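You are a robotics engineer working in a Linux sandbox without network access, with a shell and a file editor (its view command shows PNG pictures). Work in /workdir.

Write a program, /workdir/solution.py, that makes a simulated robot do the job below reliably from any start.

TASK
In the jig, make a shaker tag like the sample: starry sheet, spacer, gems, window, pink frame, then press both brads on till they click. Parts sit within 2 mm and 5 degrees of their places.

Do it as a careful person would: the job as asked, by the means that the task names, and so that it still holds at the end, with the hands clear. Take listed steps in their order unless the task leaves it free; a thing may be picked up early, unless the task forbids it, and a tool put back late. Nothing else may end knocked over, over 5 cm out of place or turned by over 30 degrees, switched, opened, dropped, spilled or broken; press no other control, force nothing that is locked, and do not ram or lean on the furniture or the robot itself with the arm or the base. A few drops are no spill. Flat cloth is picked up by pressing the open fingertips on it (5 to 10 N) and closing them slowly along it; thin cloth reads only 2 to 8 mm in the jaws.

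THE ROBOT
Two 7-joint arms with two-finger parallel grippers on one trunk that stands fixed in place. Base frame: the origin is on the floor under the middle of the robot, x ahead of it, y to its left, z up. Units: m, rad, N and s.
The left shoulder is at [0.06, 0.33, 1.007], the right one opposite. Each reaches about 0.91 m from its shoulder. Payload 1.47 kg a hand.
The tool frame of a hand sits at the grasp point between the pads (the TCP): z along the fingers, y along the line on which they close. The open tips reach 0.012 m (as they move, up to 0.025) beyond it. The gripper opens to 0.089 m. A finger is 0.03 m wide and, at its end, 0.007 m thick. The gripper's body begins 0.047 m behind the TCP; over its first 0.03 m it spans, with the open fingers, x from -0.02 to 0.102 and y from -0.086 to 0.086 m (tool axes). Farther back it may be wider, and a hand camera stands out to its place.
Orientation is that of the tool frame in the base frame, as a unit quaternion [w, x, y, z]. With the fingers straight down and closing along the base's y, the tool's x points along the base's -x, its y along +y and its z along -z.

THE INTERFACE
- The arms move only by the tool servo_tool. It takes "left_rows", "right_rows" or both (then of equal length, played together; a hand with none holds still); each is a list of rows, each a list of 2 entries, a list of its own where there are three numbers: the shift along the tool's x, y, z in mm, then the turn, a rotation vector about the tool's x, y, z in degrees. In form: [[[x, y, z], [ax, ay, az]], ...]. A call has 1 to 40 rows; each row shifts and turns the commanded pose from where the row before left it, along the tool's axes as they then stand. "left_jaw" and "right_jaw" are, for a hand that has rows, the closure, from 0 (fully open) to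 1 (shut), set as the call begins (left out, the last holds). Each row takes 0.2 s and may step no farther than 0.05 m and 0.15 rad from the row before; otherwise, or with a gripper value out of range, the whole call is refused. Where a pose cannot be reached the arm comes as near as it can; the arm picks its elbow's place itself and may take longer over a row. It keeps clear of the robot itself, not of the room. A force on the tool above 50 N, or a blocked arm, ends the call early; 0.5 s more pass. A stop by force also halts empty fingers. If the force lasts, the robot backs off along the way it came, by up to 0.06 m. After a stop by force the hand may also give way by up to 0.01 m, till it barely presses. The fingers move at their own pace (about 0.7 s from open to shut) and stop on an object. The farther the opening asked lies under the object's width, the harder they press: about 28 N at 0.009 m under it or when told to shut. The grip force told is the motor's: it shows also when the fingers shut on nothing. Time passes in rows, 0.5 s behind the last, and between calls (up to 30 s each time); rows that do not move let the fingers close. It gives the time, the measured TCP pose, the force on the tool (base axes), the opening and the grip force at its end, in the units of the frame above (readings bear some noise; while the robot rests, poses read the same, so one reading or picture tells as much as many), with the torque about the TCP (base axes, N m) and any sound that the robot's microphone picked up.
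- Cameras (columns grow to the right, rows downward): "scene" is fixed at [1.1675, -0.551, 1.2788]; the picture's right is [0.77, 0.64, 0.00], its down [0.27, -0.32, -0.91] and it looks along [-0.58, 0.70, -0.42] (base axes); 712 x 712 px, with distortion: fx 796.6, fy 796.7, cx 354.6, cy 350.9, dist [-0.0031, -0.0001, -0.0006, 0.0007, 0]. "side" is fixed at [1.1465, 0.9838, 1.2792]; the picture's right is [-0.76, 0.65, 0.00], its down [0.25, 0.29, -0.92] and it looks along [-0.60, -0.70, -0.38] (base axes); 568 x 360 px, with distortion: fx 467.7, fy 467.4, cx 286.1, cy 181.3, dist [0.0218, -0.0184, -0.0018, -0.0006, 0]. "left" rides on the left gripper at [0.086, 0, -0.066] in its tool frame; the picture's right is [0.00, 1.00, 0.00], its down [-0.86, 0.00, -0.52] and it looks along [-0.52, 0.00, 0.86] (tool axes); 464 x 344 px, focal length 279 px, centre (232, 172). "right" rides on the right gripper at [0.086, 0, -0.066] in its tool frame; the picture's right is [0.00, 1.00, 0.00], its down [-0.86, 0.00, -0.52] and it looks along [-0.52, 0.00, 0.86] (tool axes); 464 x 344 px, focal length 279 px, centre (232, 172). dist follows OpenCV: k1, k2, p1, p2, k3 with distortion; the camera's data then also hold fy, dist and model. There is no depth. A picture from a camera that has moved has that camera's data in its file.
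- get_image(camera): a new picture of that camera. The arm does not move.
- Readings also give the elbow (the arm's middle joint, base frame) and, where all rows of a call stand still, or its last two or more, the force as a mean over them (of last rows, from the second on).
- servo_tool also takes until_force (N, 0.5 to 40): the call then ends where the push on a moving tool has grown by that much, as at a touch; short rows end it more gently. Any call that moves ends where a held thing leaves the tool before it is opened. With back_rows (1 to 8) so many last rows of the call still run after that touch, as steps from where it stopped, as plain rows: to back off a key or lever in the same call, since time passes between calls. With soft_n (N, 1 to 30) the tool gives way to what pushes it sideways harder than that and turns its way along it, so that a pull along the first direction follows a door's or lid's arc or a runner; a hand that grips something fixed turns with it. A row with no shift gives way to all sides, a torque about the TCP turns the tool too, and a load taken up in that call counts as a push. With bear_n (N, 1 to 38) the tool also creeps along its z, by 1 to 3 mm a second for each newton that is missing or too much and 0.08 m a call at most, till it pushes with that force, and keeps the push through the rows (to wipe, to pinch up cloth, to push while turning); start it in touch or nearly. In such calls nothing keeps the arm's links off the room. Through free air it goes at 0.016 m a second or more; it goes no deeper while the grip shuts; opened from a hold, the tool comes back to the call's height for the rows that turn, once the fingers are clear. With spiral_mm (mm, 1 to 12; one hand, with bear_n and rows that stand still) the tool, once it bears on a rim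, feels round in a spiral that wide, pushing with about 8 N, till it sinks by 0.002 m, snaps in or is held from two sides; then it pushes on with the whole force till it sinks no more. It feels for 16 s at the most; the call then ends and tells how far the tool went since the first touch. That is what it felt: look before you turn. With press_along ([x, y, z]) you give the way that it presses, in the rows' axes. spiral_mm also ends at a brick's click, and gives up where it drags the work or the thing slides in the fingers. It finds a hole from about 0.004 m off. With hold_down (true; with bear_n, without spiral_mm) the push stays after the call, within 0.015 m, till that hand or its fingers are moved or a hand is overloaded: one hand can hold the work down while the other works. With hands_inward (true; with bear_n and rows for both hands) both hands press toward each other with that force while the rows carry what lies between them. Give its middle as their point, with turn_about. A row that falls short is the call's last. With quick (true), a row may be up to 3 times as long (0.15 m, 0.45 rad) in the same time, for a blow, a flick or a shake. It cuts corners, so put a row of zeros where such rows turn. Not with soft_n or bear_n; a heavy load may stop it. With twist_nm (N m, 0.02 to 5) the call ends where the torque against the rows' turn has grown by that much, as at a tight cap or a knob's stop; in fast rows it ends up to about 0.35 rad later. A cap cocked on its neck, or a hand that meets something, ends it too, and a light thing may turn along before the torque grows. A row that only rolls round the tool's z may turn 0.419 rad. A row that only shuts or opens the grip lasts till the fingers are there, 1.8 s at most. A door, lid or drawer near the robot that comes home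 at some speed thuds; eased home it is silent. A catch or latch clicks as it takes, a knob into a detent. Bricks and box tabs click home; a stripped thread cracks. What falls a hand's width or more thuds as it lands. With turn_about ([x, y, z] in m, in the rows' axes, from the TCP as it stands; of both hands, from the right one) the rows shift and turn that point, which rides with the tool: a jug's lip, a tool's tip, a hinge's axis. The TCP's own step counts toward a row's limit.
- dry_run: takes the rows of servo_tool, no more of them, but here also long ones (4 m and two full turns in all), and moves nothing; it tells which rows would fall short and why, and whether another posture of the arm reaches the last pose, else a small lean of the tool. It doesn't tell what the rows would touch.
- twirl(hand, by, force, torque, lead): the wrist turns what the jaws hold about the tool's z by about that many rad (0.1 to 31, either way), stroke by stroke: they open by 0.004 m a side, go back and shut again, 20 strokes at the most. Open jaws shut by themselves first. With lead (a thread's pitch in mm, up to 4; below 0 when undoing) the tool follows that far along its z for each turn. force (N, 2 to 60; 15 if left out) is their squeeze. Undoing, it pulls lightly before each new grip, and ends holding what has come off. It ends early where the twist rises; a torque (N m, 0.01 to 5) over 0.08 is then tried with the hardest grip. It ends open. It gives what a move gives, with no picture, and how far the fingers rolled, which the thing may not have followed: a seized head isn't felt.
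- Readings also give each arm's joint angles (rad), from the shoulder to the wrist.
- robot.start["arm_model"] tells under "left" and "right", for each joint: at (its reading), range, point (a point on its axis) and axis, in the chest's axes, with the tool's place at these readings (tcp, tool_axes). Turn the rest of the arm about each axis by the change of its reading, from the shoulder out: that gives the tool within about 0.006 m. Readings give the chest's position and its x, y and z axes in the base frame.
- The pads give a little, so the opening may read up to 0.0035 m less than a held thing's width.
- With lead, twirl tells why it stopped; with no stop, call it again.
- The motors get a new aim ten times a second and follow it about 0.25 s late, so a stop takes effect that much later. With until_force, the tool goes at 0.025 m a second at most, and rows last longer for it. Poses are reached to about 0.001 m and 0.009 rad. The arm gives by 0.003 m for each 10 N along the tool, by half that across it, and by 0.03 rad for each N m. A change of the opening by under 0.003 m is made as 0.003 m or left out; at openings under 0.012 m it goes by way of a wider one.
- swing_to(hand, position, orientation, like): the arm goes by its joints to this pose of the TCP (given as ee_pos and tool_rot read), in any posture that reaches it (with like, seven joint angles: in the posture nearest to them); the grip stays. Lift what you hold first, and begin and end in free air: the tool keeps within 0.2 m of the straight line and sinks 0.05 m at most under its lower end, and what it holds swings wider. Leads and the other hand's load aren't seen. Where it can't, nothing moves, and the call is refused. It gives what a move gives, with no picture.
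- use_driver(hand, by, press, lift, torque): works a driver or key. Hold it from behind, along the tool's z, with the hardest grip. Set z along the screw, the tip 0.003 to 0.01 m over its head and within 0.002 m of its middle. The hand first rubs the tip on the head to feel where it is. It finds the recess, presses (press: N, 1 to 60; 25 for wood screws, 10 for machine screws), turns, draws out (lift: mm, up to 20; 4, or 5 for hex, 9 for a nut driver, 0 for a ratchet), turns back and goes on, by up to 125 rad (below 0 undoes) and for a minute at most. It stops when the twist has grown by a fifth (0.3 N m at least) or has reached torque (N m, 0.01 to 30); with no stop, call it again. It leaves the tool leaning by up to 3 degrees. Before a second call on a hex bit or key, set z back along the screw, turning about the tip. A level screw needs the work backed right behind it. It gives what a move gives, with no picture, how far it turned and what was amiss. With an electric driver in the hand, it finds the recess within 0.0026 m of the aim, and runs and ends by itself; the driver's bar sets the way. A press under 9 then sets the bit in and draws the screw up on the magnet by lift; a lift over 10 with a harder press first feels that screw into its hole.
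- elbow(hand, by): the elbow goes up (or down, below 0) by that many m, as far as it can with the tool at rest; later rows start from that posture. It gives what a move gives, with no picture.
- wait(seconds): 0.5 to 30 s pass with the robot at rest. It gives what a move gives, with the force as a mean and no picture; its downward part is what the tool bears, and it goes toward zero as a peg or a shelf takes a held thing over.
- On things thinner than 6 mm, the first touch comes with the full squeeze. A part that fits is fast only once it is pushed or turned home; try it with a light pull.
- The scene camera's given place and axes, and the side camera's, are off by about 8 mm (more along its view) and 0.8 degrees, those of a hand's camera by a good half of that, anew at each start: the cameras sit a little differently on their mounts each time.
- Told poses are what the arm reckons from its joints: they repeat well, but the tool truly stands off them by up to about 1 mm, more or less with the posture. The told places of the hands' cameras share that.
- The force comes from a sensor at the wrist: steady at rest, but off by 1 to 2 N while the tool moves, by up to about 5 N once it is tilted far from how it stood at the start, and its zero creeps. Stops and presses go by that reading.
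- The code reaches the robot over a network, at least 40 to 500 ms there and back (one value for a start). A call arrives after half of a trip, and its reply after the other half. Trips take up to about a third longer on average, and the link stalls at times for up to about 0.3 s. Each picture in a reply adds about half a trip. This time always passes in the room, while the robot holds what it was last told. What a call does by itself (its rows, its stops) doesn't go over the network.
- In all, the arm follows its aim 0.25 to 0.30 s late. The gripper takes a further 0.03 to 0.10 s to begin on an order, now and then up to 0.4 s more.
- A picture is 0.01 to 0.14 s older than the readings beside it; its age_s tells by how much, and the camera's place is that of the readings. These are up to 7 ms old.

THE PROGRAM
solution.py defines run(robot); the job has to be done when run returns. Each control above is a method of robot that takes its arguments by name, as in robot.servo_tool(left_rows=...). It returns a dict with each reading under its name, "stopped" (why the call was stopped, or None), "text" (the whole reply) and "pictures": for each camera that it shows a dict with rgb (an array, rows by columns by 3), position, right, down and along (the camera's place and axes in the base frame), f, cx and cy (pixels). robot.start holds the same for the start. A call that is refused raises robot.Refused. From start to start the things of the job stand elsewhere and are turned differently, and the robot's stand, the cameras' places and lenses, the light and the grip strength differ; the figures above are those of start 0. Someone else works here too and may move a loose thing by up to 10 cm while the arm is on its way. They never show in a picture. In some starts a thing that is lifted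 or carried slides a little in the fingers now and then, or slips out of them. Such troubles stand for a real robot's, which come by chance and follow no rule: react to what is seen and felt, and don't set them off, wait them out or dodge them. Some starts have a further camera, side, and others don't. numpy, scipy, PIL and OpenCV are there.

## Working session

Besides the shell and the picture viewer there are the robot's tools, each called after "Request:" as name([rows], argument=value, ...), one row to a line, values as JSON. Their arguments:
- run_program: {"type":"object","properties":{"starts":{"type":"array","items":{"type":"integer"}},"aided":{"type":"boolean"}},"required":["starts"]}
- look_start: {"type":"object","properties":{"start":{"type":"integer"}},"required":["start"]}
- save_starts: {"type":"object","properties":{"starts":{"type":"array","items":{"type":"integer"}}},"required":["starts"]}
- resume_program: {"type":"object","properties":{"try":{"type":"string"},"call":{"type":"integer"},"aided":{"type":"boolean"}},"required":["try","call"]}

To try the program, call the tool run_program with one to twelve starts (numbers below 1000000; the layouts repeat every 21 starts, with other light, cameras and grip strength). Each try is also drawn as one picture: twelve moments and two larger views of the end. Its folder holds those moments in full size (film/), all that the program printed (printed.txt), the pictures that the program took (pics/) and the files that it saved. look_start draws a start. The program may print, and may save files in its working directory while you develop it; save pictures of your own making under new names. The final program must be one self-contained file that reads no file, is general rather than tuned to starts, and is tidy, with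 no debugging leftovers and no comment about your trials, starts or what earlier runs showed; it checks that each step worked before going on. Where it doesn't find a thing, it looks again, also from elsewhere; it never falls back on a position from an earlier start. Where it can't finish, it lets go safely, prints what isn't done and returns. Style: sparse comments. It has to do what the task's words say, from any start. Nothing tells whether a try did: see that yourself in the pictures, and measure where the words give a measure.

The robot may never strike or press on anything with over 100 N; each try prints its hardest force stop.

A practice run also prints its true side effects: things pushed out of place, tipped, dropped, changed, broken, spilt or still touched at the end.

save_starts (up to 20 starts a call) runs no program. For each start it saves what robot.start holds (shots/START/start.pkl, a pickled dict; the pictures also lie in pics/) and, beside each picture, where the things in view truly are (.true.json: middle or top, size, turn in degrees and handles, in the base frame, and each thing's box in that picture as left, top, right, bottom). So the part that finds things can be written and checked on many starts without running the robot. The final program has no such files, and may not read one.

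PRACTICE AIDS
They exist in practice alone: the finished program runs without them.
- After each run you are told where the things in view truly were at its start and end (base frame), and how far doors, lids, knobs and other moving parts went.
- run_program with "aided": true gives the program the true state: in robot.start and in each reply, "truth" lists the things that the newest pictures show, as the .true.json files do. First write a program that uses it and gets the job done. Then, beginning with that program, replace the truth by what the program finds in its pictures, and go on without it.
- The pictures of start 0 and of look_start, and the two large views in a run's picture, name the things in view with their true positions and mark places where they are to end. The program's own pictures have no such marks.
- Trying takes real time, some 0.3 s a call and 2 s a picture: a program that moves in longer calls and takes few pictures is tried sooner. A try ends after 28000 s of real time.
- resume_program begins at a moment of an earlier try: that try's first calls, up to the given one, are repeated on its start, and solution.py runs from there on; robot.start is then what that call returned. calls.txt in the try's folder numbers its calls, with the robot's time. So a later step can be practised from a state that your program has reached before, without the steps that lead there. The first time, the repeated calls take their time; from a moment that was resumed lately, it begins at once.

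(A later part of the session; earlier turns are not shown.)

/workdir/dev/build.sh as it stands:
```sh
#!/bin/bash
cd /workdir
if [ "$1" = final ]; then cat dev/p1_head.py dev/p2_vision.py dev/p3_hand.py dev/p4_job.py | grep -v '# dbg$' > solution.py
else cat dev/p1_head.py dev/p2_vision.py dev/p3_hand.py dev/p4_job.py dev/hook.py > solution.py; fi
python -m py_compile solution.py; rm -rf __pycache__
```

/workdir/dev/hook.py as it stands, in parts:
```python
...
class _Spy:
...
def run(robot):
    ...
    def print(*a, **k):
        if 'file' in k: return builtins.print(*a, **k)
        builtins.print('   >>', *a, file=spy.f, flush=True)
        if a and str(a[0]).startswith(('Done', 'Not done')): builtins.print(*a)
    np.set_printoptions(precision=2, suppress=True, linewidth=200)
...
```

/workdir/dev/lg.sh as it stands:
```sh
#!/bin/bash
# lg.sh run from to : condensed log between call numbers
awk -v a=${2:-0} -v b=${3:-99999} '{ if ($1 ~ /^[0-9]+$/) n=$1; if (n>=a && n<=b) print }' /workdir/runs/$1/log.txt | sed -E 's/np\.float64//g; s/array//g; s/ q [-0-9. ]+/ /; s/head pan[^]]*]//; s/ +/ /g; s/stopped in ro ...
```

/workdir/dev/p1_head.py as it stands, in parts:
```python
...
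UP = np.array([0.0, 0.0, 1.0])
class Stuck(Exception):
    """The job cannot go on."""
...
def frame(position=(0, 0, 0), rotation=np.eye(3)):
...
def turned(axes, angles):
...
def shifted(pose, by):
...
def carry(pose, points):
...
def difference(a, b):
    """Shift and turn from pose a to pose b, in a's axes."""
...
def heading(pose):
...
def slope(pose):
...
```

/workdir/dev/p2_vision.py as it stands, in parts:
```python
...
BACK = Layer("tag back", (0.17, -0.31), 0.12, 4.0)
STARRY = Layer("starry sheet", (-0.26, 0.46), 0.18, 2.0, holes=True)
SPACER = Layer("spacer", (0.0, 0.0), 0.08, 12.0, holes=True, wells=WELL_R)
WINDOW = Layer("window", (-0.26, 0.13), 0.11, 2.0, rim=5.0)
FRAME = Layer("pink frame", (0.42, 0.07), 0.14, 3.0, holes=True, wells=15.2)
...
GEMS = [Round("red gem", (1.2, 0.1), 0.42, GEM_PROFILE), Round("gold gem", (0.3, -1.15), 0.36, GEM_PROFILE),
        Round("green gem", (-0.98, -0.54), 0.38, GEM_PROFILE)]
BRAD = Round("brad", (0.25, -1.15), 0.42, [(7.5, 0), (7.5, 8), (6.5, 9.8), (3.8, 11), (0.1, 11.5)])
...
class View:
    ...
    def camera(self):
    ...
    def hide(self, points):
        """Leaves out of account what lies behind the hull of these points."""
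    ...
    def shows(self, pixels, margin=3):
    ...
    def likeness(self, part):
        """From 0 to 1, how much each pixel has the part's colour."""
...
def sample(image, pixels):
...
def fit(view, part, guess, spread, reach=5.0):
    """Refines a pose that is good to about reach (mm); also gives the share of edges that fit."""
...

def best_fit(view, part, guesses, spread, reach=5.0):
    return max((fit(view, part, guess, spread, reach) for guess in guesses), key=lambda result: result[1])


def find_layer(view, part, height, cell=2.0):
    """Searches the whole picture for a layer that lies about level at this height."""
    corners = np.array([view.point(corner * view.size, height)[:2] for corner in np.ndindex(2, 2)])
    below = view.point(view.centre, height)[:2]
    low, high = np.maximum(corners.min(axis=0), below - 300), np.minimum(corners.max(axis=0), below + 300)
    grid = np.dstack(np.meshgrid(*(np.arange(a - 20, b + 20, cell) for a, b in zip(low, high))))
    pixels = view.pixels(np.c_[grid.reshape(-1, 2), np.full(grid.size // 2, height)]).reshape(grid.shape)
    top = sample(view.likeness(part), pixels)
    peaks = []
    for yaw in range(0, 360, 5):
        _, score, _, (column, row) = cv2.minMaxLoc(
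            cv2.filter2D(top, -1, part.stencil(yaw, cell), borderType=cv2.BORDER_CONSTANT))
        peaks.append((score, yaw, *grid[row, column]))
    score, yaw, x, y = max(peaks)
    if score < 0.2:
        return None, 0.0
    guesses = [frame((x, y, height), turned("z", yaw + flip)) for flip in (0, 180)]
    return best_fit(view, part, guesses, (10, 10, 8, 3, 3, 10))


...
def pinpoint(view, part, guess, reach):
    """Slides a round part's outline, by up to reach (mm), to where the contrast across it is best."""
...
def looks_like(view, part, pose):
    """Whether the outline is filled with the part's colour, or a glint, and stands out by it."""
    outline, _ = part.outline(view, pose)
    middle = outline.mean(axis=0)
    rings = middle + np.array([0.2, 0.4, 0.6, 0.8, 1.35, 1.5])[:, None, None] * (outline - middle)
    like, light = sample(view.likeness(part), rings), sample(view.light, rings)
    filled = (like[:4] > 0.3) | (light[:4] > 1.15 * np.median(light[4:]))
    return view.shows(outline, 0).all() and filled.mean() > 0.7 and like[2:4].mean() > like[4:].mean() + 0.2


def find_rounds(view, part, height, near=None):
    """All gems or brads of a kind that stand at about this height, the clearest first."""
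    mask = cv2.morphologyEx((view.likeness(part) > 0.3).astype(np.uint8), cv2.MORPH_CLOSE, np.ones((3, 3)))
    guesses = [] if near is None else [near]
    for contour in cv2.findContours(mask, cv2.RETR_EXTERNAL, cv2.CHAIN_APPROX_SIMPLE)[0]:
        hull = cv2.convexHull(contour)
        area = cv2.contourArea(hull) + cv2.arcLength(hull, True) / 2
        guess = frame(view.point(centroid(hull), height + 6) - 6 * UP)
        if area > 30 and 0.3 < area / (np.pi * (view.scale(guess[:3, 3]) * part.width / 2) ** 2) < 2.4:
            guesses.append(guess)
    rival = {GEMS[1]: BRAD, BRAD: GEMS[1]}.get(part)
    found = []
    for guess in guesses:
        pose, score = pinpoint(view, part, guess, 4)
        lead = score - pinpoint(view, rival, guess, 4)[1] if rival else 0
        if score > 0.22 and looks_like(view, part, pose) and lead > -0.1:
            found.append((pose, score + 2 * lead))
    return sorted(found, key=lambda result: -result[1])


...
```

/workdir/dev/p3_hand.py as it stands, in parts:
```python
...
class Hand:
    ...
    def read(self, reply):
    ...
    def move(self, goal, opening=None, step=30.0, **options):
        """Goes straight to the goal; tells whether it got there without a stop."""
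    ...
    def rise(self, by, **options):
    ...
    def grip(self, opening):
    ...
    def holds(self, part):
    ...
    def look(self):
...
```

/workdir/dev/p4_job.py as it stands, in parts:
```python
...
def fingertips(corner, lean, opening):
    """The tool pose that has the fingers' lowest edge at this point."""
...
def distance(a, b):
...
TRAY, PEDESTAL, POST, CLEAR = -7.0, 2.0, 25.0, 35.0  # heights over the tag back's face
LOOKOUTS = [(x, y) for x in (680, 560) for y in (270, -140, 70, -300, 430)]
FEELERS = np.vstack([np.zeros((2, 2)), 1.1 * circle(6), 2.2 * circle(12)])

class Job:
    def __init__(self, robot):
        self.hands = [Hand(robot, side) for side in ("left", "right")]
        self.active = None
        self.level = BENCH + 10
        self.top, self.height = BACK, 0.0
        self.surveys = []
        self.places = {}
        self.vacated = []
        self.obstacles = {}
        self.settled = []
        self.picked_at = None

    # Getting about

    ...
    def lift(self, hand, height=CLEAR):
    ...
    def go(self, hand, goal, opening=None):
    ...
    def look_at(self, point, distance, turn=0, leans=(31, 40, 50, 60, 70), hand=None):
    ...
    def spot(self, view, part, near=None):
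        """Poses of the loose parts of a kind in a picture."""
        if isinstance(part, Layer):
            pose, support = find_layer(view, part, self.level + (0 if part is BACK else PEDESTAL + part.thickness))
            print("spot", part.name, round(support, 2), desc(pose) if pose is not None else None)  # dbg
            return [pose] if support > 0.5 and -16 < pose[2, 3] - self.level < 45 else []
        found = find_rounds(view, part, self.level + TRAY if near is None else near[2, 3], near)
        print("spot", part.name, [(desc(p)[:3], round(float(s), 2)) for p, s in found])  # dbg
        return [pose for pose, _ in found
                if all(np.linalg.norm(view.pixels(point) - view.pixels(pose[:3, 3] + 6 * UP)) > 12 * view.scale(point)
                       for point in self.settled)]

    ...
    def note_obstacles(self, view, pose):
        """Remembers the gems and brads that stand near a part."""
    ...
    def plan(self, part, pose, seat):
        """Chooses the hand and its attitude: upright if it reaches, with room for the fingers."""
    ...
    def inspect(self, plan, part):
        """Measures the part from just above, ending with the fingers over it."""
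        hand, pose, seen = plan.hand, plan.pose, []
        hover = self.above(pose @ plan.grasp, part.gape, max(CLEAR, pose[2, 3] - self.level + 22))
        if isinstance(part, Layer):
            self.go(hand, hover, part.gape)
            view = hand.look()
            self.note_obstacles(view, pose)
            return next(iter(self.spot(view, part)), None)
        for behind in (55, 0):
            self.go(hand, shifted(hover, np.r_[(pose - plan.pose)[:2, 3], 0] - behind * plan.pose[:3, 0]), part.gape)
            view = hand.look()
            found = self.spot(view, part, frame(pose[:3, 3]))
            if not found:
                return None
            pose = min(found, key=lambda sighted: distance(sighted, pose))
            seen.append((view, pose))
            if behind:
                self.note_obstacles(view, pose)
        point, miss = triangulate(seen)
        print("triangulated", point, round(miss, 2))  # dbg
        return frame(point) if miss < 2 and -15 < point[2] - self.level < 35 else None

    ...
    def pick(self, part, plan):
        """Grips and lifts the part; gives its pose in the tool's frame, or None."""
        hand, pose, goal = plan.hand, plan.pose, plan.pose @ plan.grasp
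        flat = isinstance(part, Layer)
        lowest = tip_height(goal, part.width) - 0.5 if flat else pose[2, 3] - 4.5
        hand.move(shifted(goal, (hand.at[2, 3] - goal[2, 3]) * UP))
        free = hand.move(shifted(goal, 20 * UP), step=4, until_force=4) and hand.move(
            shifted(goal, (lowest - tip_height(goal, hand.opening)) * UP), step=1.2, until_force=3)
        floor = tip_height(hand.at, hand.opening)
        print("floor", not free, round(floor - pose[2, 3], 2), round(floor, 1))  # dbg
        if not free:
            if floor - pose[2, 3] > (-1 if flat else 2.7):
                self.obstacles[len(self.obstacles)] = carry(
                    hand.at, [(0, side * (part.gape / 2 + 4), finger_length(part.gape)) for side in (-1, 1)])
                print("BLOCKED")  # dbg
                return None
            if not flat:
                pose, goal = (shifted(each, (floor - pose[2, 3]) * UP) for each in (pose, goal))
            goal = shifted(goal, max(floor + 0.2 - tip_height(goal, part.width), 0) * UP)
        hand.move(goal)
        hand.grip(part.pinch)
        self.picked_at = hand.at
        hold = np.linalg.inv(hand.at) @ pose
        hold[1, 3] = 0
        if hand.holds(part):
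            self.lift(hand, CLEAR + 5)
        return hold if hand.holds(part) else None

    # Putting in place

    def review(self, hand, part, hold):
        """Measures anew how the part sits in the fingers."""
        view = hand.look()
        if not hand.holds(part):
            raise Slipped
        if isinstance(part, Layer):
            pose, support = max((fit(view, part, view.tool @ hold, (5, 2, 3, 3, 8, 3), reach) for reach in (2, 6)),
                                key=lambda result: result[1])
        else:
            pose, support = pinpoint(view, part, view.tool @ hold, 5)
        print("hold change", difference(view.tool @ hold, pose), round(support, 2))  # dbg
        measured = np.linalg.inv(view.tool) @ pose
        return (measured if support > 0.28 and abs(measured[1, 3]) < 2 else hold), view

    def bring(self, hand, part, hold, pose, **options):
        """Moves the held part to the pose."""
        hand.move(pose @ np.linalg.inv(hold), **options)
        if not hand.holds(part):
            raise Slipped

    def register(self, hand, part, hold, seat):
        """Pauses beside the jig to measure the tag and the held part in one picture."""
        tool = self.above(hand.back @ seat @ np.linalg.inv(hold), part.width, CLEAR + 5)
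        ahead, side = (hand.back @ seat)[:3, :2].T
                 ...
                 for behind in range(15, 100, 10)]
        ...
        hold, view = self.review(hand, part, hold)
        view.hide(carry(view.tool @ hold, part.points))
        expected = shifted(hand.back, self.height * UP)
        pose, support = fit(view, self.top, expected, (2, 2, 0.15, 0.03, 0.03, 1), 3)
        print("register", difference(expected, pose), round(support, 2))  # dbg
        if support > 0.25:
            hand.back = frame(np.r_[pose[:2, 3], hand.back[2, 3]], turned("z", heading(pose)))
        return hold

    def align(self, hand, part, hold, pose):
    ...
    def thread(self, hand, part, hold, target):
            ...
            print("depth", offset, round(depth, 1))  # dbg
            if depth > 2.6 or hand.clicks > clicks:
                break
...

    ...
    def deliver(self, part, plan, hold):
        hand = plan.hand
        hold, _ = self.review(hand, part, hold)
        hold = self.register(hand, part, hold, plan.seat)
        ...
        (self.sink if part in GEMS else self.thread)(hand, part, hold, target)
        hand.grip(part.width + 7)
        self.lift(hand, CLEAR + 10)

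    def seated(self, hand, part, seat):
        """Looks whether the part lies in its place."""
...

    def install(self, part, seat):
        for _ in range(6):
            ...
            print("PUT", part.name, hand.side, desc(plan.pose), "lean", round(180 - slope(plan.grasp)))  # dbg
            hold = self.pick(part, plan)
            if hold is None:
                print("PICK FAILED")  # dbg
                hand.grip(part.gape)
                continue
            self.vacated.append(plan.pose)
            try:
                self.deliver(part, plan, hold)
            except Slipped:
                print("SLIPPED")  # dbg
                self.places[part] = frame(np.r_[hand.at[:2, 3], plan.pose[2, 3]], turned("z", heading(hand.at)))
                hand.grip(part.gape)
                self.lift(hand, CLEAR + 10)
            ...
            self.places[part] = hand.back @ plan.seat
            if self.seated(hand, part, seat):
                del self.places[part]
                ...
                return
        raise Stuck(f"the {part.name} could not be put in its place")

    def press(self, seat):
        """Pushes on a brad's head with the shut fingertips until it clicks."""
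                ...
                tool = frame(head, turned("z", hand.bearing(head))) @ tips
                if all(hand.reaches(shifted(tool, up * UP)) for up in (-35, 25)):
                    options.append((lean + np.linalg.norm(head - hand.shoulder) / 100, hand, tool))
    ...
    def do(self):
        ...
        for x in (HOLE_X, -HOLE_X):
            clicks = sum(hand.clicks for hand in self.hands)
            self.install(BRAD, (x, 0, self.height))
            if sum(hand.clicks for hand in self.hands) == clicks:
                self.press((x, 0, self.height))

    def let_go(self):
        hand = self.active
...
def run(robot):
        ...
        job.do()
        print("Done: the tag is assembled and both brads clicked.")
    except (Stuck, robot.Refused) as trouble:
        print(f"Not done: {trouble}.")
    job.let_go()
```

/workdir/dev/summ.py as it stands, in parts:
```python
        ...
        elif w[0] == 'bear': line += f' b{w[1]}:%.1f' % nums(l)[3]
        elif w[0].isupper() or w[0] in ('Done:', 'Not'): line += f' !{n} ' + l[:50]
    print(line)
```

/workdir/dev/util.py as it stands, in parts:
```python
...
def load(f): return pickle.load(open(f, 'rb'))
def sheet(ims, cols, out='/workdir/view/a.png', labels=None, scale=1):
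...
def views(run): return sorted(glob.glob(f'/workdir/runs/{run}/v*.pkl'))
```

View /workdir/view/a.png

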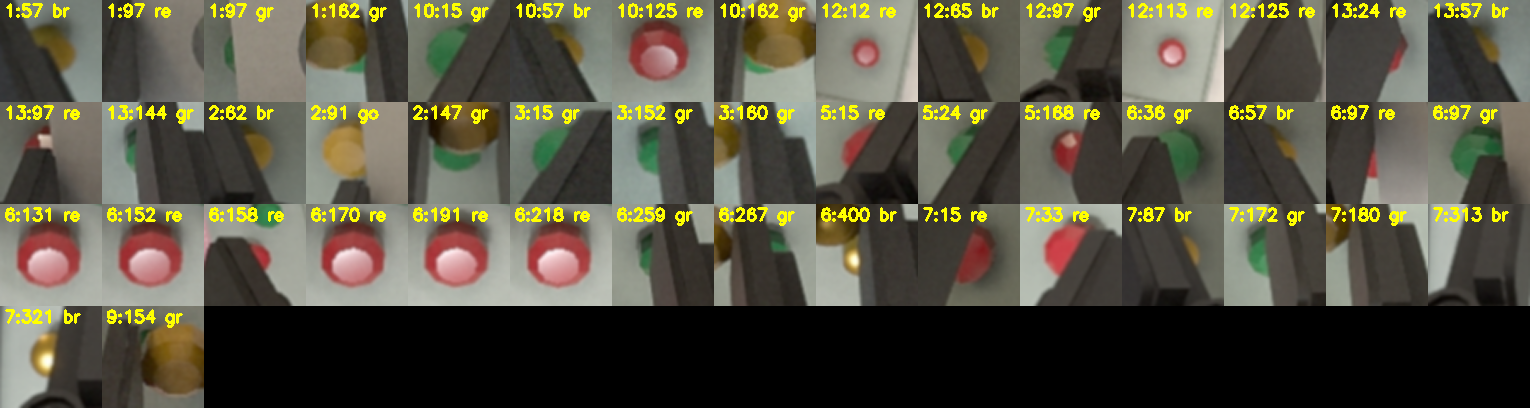

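```bash
cd /workdir/dev && python - <<'E'
s=open('p2_vision.py').read()
old=s[s.index("    filled = (like[:4] > 0.3)"):s.index("def find_rounds")]
new='''    coloured = like[:4] > 0.3
    if coloured.mean() < 0.25 or not view.shows(outline, 0).all():
        return False
    glint = light[:4] > min(1.15 * np.median(light[4:]), 1.6 * np.median(light[:4][coloured]))
    return (coloured | glint).mean() > 0.7 and like[2:4].mean() > like[4:].mean() + 0.2


'''
open('p2_vision.py','w').write(s.replace(old,new))
E
python r1.py 018
```

```text
521 40 296
```

View /workdir/view/b.png

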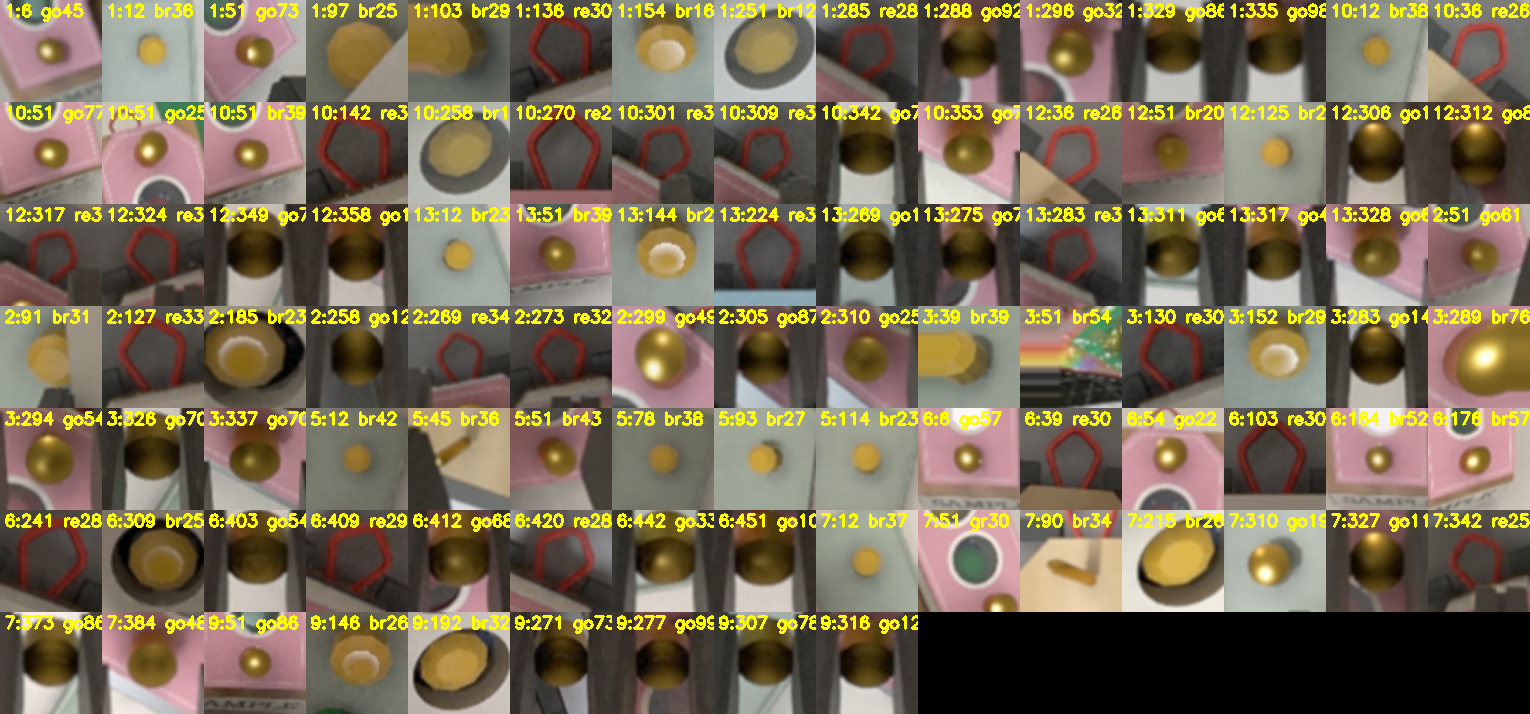

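```bash
cd /workdir/dev && python - <<'E'
s=open('p2_vision.py').read()
old=s[s.index("    like, light = sample(view.likeness(part), rings)"):s.index("def find_rounds")]
new='''    like, light = sample(view.likeness(part), rings), sample(view.rgb, rings[:4]).max(axis=2)
    coloured = like[:4] > 0.3
    if coloured.mean() < 0.25 or not view.shows(outline, 0).all():
        return False
    filled = coloured | (light > 1.1 * np.median(light[coloured]))
    return filled.mean() > 0.75 and like[2:4].mean() > like[4:].mean() + 0.2


'''
open('p2_vision.py','w').write(s.replace(old,new))
E
python r1.py 018 017
```

```text
855 53 335
```

View /workdir/view/b.png

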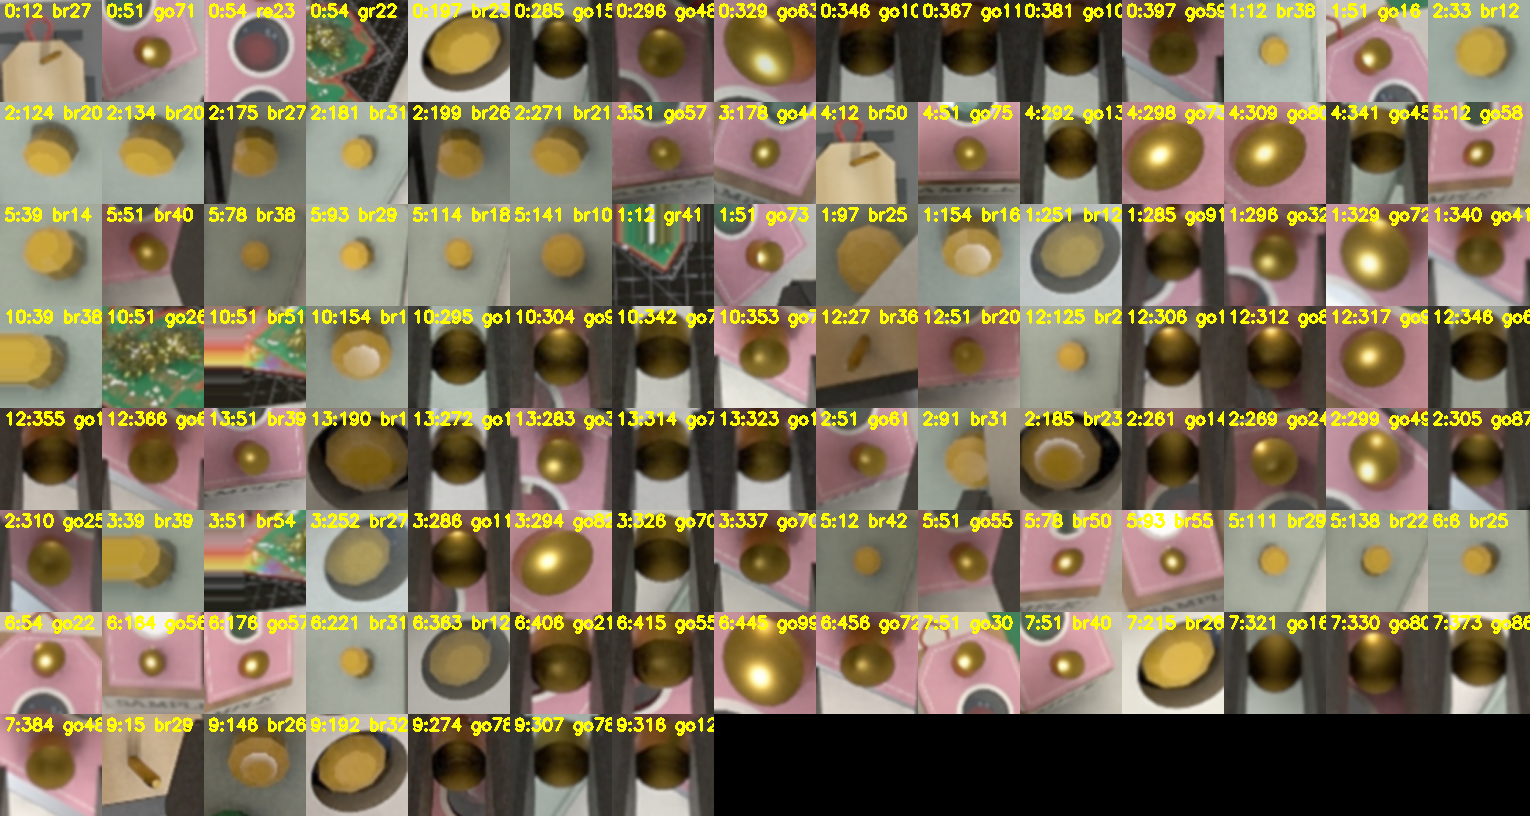

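View /workdir/view/a.png

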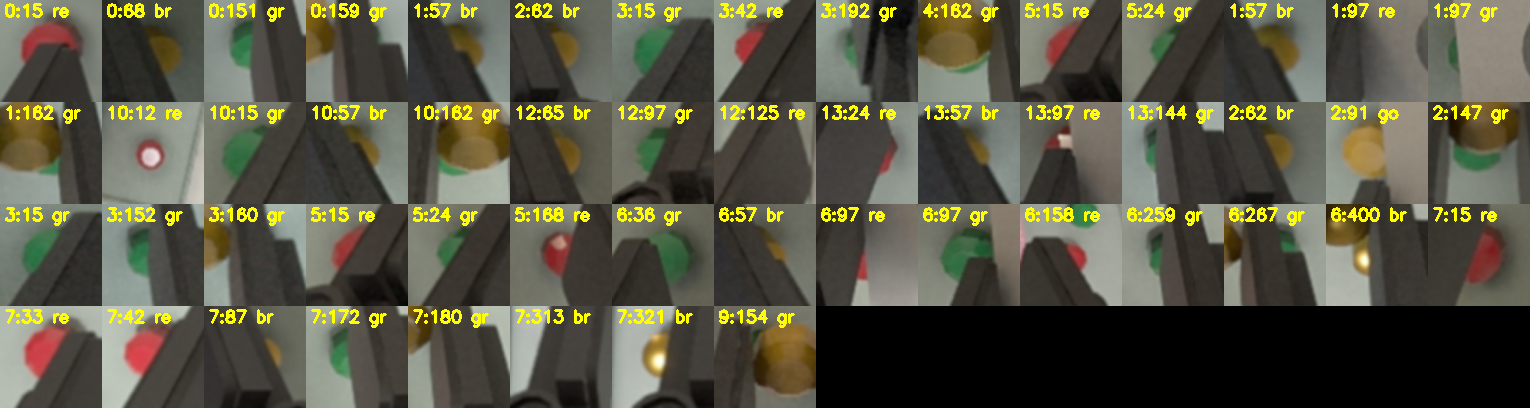

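```bash
cd /workdir/dev && sed -i 's/if coloured.mean() < 0.25 or/if coloured.mean() < 0.15 or/' p2_vision.py && python summ.py 018 | grep -E "gem|==|gold|green|red" | cut -c1-200; ./lg.sh 018_start1 125 150; cat ../runs/018_start1/printed.txt | head -30; ls ../runs/018_start1 | grep -v pkl
```

```text
== 018_start1
122 red ge l L0 flT-0.13 g(0.1 0.1 -0.3 -0.0 s0.83) dn(-0.1 0.2 7.9) R(0.2 1.8 0.0 s0.71)
154 gold g l L0 flT-1.53 g(-0.1 -0.2 -0.3 0.0 s0.83) dn(0.1 -0.1 8.6) R(0.3 -0.7 0.0 s0.85)
183 green  l L0 flT-0.45 g(0.3 0.2 -0.5 -0.1 s0.89) dn(-0.1 0.3 7.8) R(0.2 -0.8 0.0 s0.75)
== 018_start10
125 red ge l L3 flT0.23 g(-0.5 0.1 -0.3 0.1 s0.94) dn(0.6 0.1 9.4) R(0.8 -0.5 0.0 s0.76)
154 gold g l L0 flT-0.52 g(0.2 0.3 -0.2 0.1 s0.94) dn(0.5 0.1 8.9) R(0.2 -0.7 0.0 s0.85)
186 green  l L0 flT-0.15 g(-0.1 0.3 -0.2 0.1 s0.95) dn(-0.2 -0.8 8.7) dn(-0.0 0.1 8.2) R(0.4 0.6 0.0 s0.73)
== 018_start12
143 red ge l L15 flT0.44 g(0.2 -0.1 -0.2 0.1 s0.87) dn(0.0 -0.1 10.7) R(0.2 0.9 0.0 s0.70)
172 gold g l L6 flT1.11 g(-0.7 -1.3 -0.4 0.5 s0.85) dn(0.5 0.2 9.4) R(0.8 0.9 0.0 s0.82)
201 green  l L0 flT-0.48 g(-0.1 0.1 -0.4 -0.1 s0.82) dn(0.0 -0.1 8.8) R(0.1 0.2 0.0 s0.75)
== 018_start13
115 red ge l L9 flT-1.28 h123(-1.1 0.0 0.0 s0.58) g(-0.3 0.3 -0.1 0.3 s0.82) dn(0.2 -0.4 11.3) R(0.6 -0.6 0.0 s0.74)
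144 gold g l L6 flT-0.09 g(0.2 0.4 -0.1 -0.0 s0.81) dn(0.1 -0.2 9.7) R(1.0 0.1 0.0 s0.88)
173 green  l L0 flT-0.62 h181(-0.8 0.0 -0.0 s0.52) g(0.1 -0.4 -0.1 -0.0 s0.77) dn(-0.1 0.2 8.4) R(0.8 0.2 0.0 s0.81)
== 018_start2
110 red ge l L9 flT0.61 g(0.5 0.4 -0.2 0.0 s0.91) dn(0.5 0.1 10.4) R(0.6 0.3 0.0 s0.78)
139 gold g l L0 flT-0.38 g(0.0 -0.9 -0.2 -0.1 s0.89) dn(0.3 -0.2 7.8) R(1.0 1.2 0.0 s0.86)
168 green  l L0 flT-0.77 g(-0.3 -0.6 -0.1 0.1 s0.91) dn(0.1 -0.1 8.6) R(0.2 0.3 0.0 s0.79)
== 018_start3
116 red ge l L3 flT0.12 g(0.8 -0.4 -0.1 -0.0 s0.86) dn(-0.7 0.2 9.3) dn(-0.1 -0.3 9.1) R(-0.7 -0.5 0.0 s0.69)
152 gold g l L0 flT-0.87 g(-0.3 1.3 -0.0 0.2 s0.85) dn(0.2 -0.0 8.9) R(-0.2 1.0 0.0 s0.82)
184 green  l L0 flT0.51 g(0.2 -0.6 -0.1 0.2 s0.75) dn(0.1 0.2 8.7) R(0.6 -0.1 0.0 s0.76)
== 018_start5
== 018_start6
227 red ge r L0 flT0.14 g(0.1 -0.3 0.0 0.1 s0.66) dn(-0.1 -0.6 8.5) R(-0.3 -0.6 0.0 s0.70)
259 gold g l L0 flT0.06 h267(1.0 0.1 0.0 s0.43) g(-0.4 0.2 0.3 0.1 s0.88) dn(0.4 0.7 8.4) dn(0.4 -0.3 8.4) R(-1.1 -0.5 0.0 s0.85)
295 green  l L0 flT-0.24 g(-0.2 -0.2 0.3 0.1 s0.78) dn(0.6 -0.4 8.7) R(0.3 -0.4 0.0 s0.79)
== 018_start7
140 red ge l L15 flT0.07 g(0.7 0.1 -0.0 0.0 s0.91) dn(0.3 -0.2 10.7) R(1.0 -0.5 0.0 s0.78)
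172 gold g l L6 flT-1.14 g(0.2 -0.0 -0.2 -0.1 s0.92) dn(0.6 0.1 9.9) R(0.8 0.3 0.0 s0.90)
204 green  l L0 flT-0.57 g(-0.8 -0.7 -0.1 0.2 s0.79) dn(-0.2 -0.2 8.6) R(0.0 0.1 0.0 s0.81)
== 018_start9
113 red ge l L0 flT-0.72 g(-0.3 -0.0 -0.1 -0.1 s0.86) dn(0.7 -0.4 8.4) dn(-0.1 0.1 8.2) R(0.2 0.8 0.0 s0.77)
146 gold g l L0 flT-0.95 g(0.4 -0.1 -0.1 -0.0 s0.82) dn(-0.4 0.3 7.5) R(0.6 0.8 0.0 s0.92)
181 green  l L0 flT-0.36 g(-0.3 -0.2 -0.1 -0.2 s0.78) dn(0.3 0.1 8.3) R(-0.2 0.0 0.0 s0.82)
125 servo l t208 585.3 180.7 787.5 F [0.4, 0.1, 0.6] o30.1 g0 {'until_force': 3} row 22 : FORCE
 >> floor True -0.13 763.4
126 servo l t209 585.1 181.2 791.3 F [0.5, 0.2, 0.0] o30.1 g0 
127 servo l t210 585.6 181.1 791.8 F [0.7, 0.1, 0.0] o20.0 g21 {'jaw': 0.89}
128 servo l t212 585.0 180.8 833.8 F [0.3, -0.1, -0.6] o20.0 g23 
130 IMG left
 >> hold change [ 0.12 0.26 0. -0. 0. -0. ] 0.59
131 servo l t215 647.3 130.0 835.5 F [1.1, 0.3, 0.5] o20.0 g22 
133 IMG left
 >> hold change [ 0. -0. 0. 0. 0. -0.] 0.52
 >> register [ 0.14 0.07 -0.29 -0. -0.02 -0.03] 0.83
134 servo l t219 675.2 70.7 834.9 F [0.5, 0.3, 0.0] o20.0 g22 
136 IMG left
 >> hold change [-0.36 -0.36 0. -0. -0. 0. ] 0.49
137 servo l t222 676.0 70.7 811.2 F [1.0, 0.3, 0.1] o20.0 g22 
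139 IMG left
 >> hold change [ 0.36 0.36 -0. -0. 0. -0. ] 0.54
 >> align [ 0.8 0.25 -0.06 -0.06 -0.1 0.01]
140 servo l t225 674.6 70.0 811.7 F [0.5, -0.1, 0.0] o20.0 g22 
142 IMG left
 >> hold change [ 0.12 0. -0. 0. -0. -0. ] 0.56
 >> align [-0.17 -0.49 0.02 -0.05 -0.11 0.03]
143 servo l t229 675.2 70.6 808.7 F [0.6, -0.1, 0.3] o20.0 g22 {'until_force': 2.5} row 8 : FORCE
 >> down [-0.07 0.23 7.93 0.05 0.48 -0.04]
144 servo l t231 675.1 70.6 808.6 F [0.2, -0.1, -0.2] o26.8 g0 {'jaw': 0.7}
145 servo l t232 674.5 71.0 839.1 F [0.4, -0.1, -0.2] o26.8 g0 
146 servo l t235 632.0 77.2 823.5 F [0.7, -0.7, -0.3] o88.7 g0 {'jaw': 0.0}
148 IMG left
 >> RESULT red gem [ 0.25 1.79 0. 0. 0. -0. ] 0.71 True
 >> spot gold gem [(([823.66, 10.22, 763.53]), 0.46)]
 >> spot gold gem [(([694.38, 180.99, 763.53]), 0.59)]
149 servo l t238 641.9 193.5 829.3 F [0.4, 0.1, 0.1] o30.8 g0 {'jaw': 0.66}
Done: the tag is assembled and both brads clicked.
calls.txt
film
film.png
log.txt
pics
printed.txt
solution.py
```

```bash
cd /workdir/dev && sed -n 138,150p ../runs/018_start1/calls.txt | cut -c1-200; cat > exp.py <<'E'
def run(robot):
    np.set_printoptions(precision=2, suppress=True, linewidth=200)
    h = Hand(robot, 'left')
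    for o in (17, 20.2, 20.6, 21.2, 22, 27):
        h.grip(o); print(o, h.opening, h.squeeze)
        h.look()
    h.rise(30)
    h.look()
E
cat p1_head.py p2_vision.py p3_hand.py p4_job.py exp.py hook.py > ../solution.py
```

```text
138 223.3 s wait
139 223.6 s get_image
140 224.8 s servo_tool
141 226.2 s wait
142 226.5 s get_image
143 229.4 s servo_tool
144 230.8 s servo_tool
145 232.5 s servo_tool
146 234.6 s servo_tool
147 235.9 s wait
148 236.3 s get_image
149 238.4 s servo_tool
150 239.7 s wait
```

Request:
resume_program(try="018_start1", call=143, aided=true)

```text
start 1: the program ran to its end; ended at 252 s after 21 calls; force stops 0; side effects: none; picture: runs/019_start1/film.png
truly, at the start (base frame, m): starry sheet middle [0.61, -0.192, 0.773], turned -86.0 degrees; thick spacer middle [0.641, 0.343, 0.778], turned -90.0 degrees; clear window middle [0.605, -0.102, 0.773], turned -86.0 degrees; front frame middle [0.641, 0.253, 0.773], turned -90.0 degrees; red gem middle [0.585, 0.18, 0.768], turned -90.0 degrees; gold gem middle [0.695, 0.179, 0.768], turned -90.0 degrees; green gem middle [0.64, 0.18, 0.768], turned -90.0 degrees; brass brad middle [0.585, -0.266, 0.769], turned -86.0 degrees; brass brad middle [0.645, -0.262, 0.769], turned -86.0 degrees; brad tray middle [0.609, -0.177, 0.765], turned -86.0 degrees; tag back middle [0.651, 0.07, 0.78], turned -90.0 degrees; tag jig middle [0.645, 0.07, 0.764], turned -90.0 degrees; gem tray middle [0.641, 0.268, 0.765], turned -90.0 degrees
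truly, at the end (base frame, m): starry sheet middle [0.641, 0.071, 0.771], turned -90.0 degrees; thick spacer middle [0.641, 0.071, 0.778], turned -90.0 degrees; clear window middle [0.605, -0.102, 0.773], turned -86.0 degrees; front frame middle [0.641, 0.253, 0.773], turned -90.0 degrees; red gem middle [0.675, 0.071, 0.777], turned -96.0 degrees; gold gem middle [0.695, 0.179, 0.768], turned -90.0 degrees; green gem middle [0.64, 0.18, 0.768], turned -90.0 degrees; brass brad middle [0.585, -0.266, 0.769], turned -86.0 degrees; brass brad middle [0.645, -0.262, 0.769], turned -86.0 degrees; tag back middle [0.652, 0.07, 0.78], turned -90.0 degrees; tag jig middle [0.645, 0.07, 0.764], turned -90.0 degrees; sample tag middle [0.858, 0.017, 0.825], turned -63.0 degrees; gem tray middle [0.641, 0.268, 0.765], turned -90.0 degrees; brad tray middle [0.609, -0.177, 0.765], turned -86.0 degrees; gift tag middle [0.926, 0.173, 0.769], turned -124.0 degrees; cover of the winter card middle [0.898, 0.33, 0.763], turned to -0.0 degrees (shut 0.0, open 170.0)
truly, parts that move: cover of the winter card turns from 0 (shut) to 170 (open) degrees: -0 at the start, -0 to -0 on the way, -0 at the end; press cover plate turns from 0 (shut) to 108 (open) degrees: 0 at the start, 0 to 0 on the way, 0 at the end; press bed slides from 0 (shut) to 250 (open) mm: 0 at the start, 0 to 0 on the way, 0 at the end
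```

```bash
cd /workdir/dev && ./lg.sh 019_start1; python - <<'E'
from offline import *
ims=[];lab=[]
for f in views('019_start1'):
    p=load(f); ims.append(p['rgb'][150:320,150:320]); lab.append(f[-7:-4]); print([ (t['centre'],t['foot_top_z'],t['tilt']) for t in p['truth'] if t['name']=='red gem'])
sheet([255*(i/255)**0.7 for i in ims],7,labels=lab,scale=1.3)
E
```

```text
1 servo l t231 675.3 70.7 808.4 F [0.4, -0.1, 0.0] o20.0 g22 {'jaw': 0.81}
 >> 17 20.0 21.5
3 IMG left
4 servo l t234 675.2 70.7 808.4 F [0.2, -0.1, 0.1] o20.9 g0 {'jaw': 0.77}
 >> 20.2 20.9 0.1
6 IMG left
7 servo l t238 675.2 70.7 808.4 F [0.2, -0.3, 0.4] o20.9 g0 {'jaw': 0.77}
 >> 20.6 20.9 0.0
9 IMG left
10 servo l t241 675.2 70.7 808.4 F [0.2, -0.1, 0.0] o20.9 g0 {'jaw': 0.76}
 >> 21.2 20.9 0.0
12 IMG left
13 servo l t244 675.2 70.7 808.4 F [0.5, -0.1, 0.1] o20.9 g0 {'jaw': 0.75}
 >> 22 20.9 0.0
15 IMG left
16 servo l t247 675.2 70.7 808.4 F [0.4, -0.1, 0.1] o26.8 g0 {'jaw': 0.7}
 >> 27 26.8 0.0
18 IMG left
19 servo l t250 673.7 71.2 836.5 F [0.0, 0.1, -0.6] o26.8 g0 
21 IMG left
[([0.675, 0.07, 0.785], [0.78, 0.791], 0)]
[([0.675, 0.071, 0.777], [0.772, 0.783], 0)]
[([0.675, 0.071, 0.777], [0.772, 0.783], 0)]
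[([0.675, 0.071, 0.777], [0.772, 0.783], 0)]
[([0.675, 0.071, 0.777], [0.772, 0.783], 0)]
[([0.675, 0.071, 0.777], [0.772, 0.783], 0)]
[([0.675, 0.071, 0.777], [0.772, 0.783], 0)]
```

View /workdir/view/a.png

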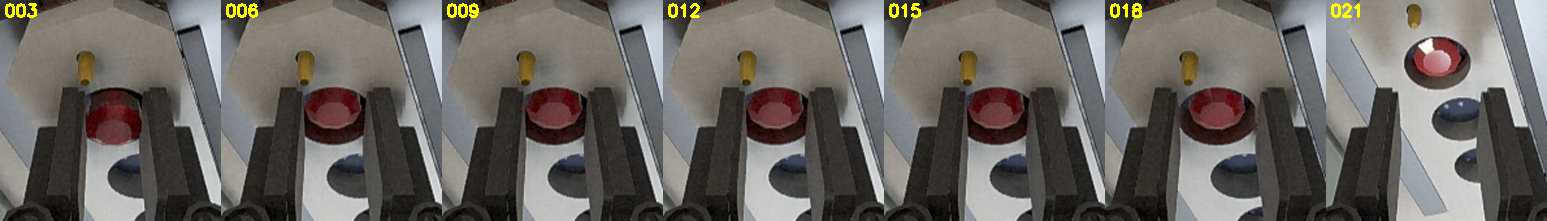

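```bash
cd /workdir/dev && python - <<'E'
s=open('p4_job.py').read()
def rep(a,b):
    global s
    assert s.count(a)==1,(s.count(a),a)
    s=s.replace(a,b)
def between(a,b,new):
    global s
    i=s.index(a); j=s.index(b,i)
    s=s[:i]+new+s[j:]
rep('''            pose, support = find_layer(view, part, self.level + (0 if part is BACK else PEDESTAL + part.thickness))
''','''            height = self.level + (0 if part is BACK else PEDESTAL + part.thickness)
            pose, support = find_layer(view, part, height if near is None else near[2, 3], near)
''')
rep('''            self.go(hand, hover, part.gape)
            view = hand.look()
            self.note_obstacles(view, pose)
            return next(iter(self.spot(view, part)), None)
''','''            behind = 2 * max(165 - slope(plan.grasp), 0)
            self.go(hand, shifted(hover, -behind * pose[:3, 0]), part.gape)
            view = hand.look()
            self.note_obstacles(view, pose)
            return next(iter(self.spot(view, part, pose)), None)
''')
rep('''        if hand.holds(part):
            self.lift(hand, CLEAR + 5)
        return hold if hand.holds(part) else None
''','''        if hand.holds(part):
            hold = hold if flat else self.review(hand, part, hold, lifted=False)[0]
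            self.lift(hand, CLEAR + 5)
        return hold if hand.holds(part) else None
''')
between('    def review(','    def bring(','''    def review(self, hand, part, hold, lifted=True):
        """Measures anew how the part sits in the fingers."""
        view = hand.look()
        if not hand.holds(part):
            raise Slipped
        before = view.tool @ hold
        if isinstance(part, Layer):
            pose, support = max((fit(view, part, before, (5, 2, 3, 3, 8, 3), reach) for reach in (2, 6)),
                                key=lambda result: result[1])
        else:
            pose, support = pinpoint(view, part, before, 6 if lifted else 12)
            was, now = (distance(each, view.camera) for each in (before, pose))
            if lifted and was - now > 1.5:  # it looks nearer because it slid down
                pose = shifted(pose, (was / now - 1) * (pose[:3, 3] + part.shoulder - view.camera[:3, 3]))
        print("hold change", difference(before, pose), round(support, 2))  # dbg
        measured = np.linalg.inv(view.tool) @ pose
        return (measured if support > 0.28 and abs(measured[1, 3]) < 2 else hold), view

''')
rep('''        view.hide(carry(view.tool @ hold, part.points))
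        expected = shifted(hand.back, self.height * UP)
        pose, support = fit(view, self.top, expected, (2, 2, 0.15, 0.03, 0.03, 1), 3)
        print("register", difference(expected, pose), round(support, 2))  # dbg
        if support > 0.25:
            hand.back = frame(np.r_[pose[:2, 3], hand.back[2, 3]], turned("z", heading(pose)))
        return hold
''','''        view.hide(carry(view.tool @ hold, part.points))
        self.measure_tag(hand, view)
        return hold
''')
rep('''    def register(self''','''    def measure_tag(self, hand, view):
        expected = shifted(hand.back, self.height * UP)
        pose, support = fit(view, self.top, expected, (2, 2, 0.15, 0.03, 0.03, 1), 3)
        print("register", difference(expected, pose), round(support, 2))  # dbg
        if support > 0.25:
            hand.back = frame(np.r_[pose[:2, 3], hand.back[2, 3]], turned("z", heading(pose)))

    def register(self''')
rep('if depth > 2.6 or','if depth > 2.0 or')
rep('''        hand.grip(part.width + 7)
        self.lift(hand, CLEAR + 10)

    def seated''','''        for play in (1.2, 7):
            hand.grip(part.width + play)
        self.lift(hand, CLEAR + 10)

    def seated''')
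between('    def seated(','    def install(','''    def offset(self, hand, part, seat):
        """How far the part lies off its seat, or None if it is not seen there."""
        for turn in (0 if part in GEMS else None, 20, -20):
            view = hand.look() if turn is None else self.look_at(carry(hand.back, seat), 150, turn, hand=hand)
            if part in GEMS:
                self.measure_tag(hand, view)
            target = hand.back @ frame(seat)
            if isinstance(part, Layer):
                pose, support = fit(view, part, target, (5, 5, 5, 3, 3, 3), 3)
                seen = support > 0.45
            else:
                pose, support = pinpoint(view, part, shifted(target, (part is BRAD) * UP), 5)
                seen = support > 0.22 and looks_like(view, part, pose)
            error = difference(target, pose)
            print("RESULT", part.name, error, round(support, 2), seen)  # dbg
            if seen and np.linalg.norm(error[:2]) < (4.5 if part in GEMS else 2.5) \\
                    and abs(error[2]) < 2.5 and slope(pose) < 2.5:
                return error[:3] * (1, 1, 0)
        return None

    def centre(self, hand, gem, seat, offset):
        """Drags a gem to the middle of its well with an edge of the shut fingertips."""
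        for _ in range(4):
            if offset is None or np.linalg.norm(offset) < NUDGE:
                break
            tool = hand.back @ fingertips(seat + offset + gem.thickness * UP, 35, 0)
            self.go(hand, shifted(tool, 20 * UP), 0)
            hand.move(shifted(tool, 4 * UP), step=5)
            if not hand.move(shifted(tool, -3 * UP), step=0.7, until_force=2.5):
                print("NUDGE", offset, hand.at[:3, 3] - tool[:3, 3])  # dbg
                pressed = shifted(hand.at, -1.2 * UP)
                hand.move(pressed, step=0.4)
                hand.move(shifted(pressed, -hand.back[:3, :3] @ offset), step=0.4)
            hand.rise(6, step=2)
            offset = self.offset(hand, gem, seat)
        return offset is not None and np.linalg.norm(offset) < 2

''')
between('''            if self.seated(hand, part, seat):''','''        raise Stuck(f"the {part.name} could not be put''','''            offset = self.offset(hand, part, seat)
            if offset is not None:
                del self.places[part]
                if isinstance(part, Layer):
                    self.top, self.height = part, seat[2]
                else:
                    self.settled.append(carry(hand.back, seat) + 6 * UP)
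                if part is BRAD and hand.clicks == clicks:
                    self.press(seat)
                if part not in GEMS or self.centre(hand, part, seat, offset):
                    self.undone.remove(part.name)
                return
''')
rep('''            hand = plan.hand
            print("PUT"''','''            hand, clicks = plan.hand, plan.hand.clicks
            print("PUT"''')
between('''            clicks = sum(hand.clicks for hand in self.hands)''','''    def let_go''','''            self.install(BRAD, (x, 0, self.height))

''')
rep('for up in (-35, 25)','for up in (-45, 25)')
rep('''        self.picked_at = None
''','''        self.picked_at = None
        self.undone = [part.name for part in (STARRY, SPACER, *GEMS, WINDOW, FRAME, BRAD, BRAD)]
''')
between('''        print("Done: the tag''','''    job.let_go()''','''    except (Stuck, robot.Refused) as trouble:
        print(f"Stopped: {trouble}.")
''')
s+='''    print(f"Not done: {', '.join(job.undone)}." if job.undone else "Done: the tag is assembled and both brads clicked.")
'''
rep('FEELERS = np','NUDGE = 1.1\nFEELERS = np')
rep('''            hold = self.pick(part, plan)
            if hold is None:
                print("PICK FAILED")  # dbg
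                hand.grip(part.gape)
                continue
            self.vacated.append(plan.pose)
            try:
                self.deliver(part, plan, hold)
''','''            try:
                hold = self.pick(part, plan)
            except Slipped:
                hold = None
            if hold is None:
                print("PICK FAILED")  # dbg
                hand.grip(part.gape)
                continue
            self.vacated.append(plan.pose)
            try:
                self.deliver(part, plan, hold)
''')
open('p4_job.py','w').write(s)
s=open('p2_vision.py').read()
rep('def find_layer(view, part, height, cell=2.0):','def find_layer(view, part, height, near=None, cell=2.0):')
rep('''    if score < 0.2:
        return None, 0.0
    guesses = [frame((x, y, height), turned("z", yaw + flip)) for flip in (0, 180)]
    return best_fit(view, part, guesses, (10, 10, 8, 3, 3, 10))
''','''    guesses = [frame((x, y, height), turned("z", yaw + flip)) for flip in (0, 180) if score > 0.2]
    guesses += [] if near is None else [near]
    return max((fit(view, part, guess, (10, 10, 8, 3, 3, 10)) for guess in guesses),
               key=lambda result: result[1], default=(None, 0.0))
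''')
between('def best_fit','def find_layer','')
open('p2_vision.py','w').write(s)
E
sed -i "s/startswith(('Done', 'Not done'))/startswith(('Done', 'Not done', 'Stopped'))/" hook.py; sed -i "s/('Done:', 'Not')/('Done:', 'Not', 'Stopped:')/" summ.py; grep -n best_fit p*.py; sed -i 's/^NUDGE = 1.1/NUDGE = 0.5/' p4_job.py; ./build.sh
```

```text
(no output)
```

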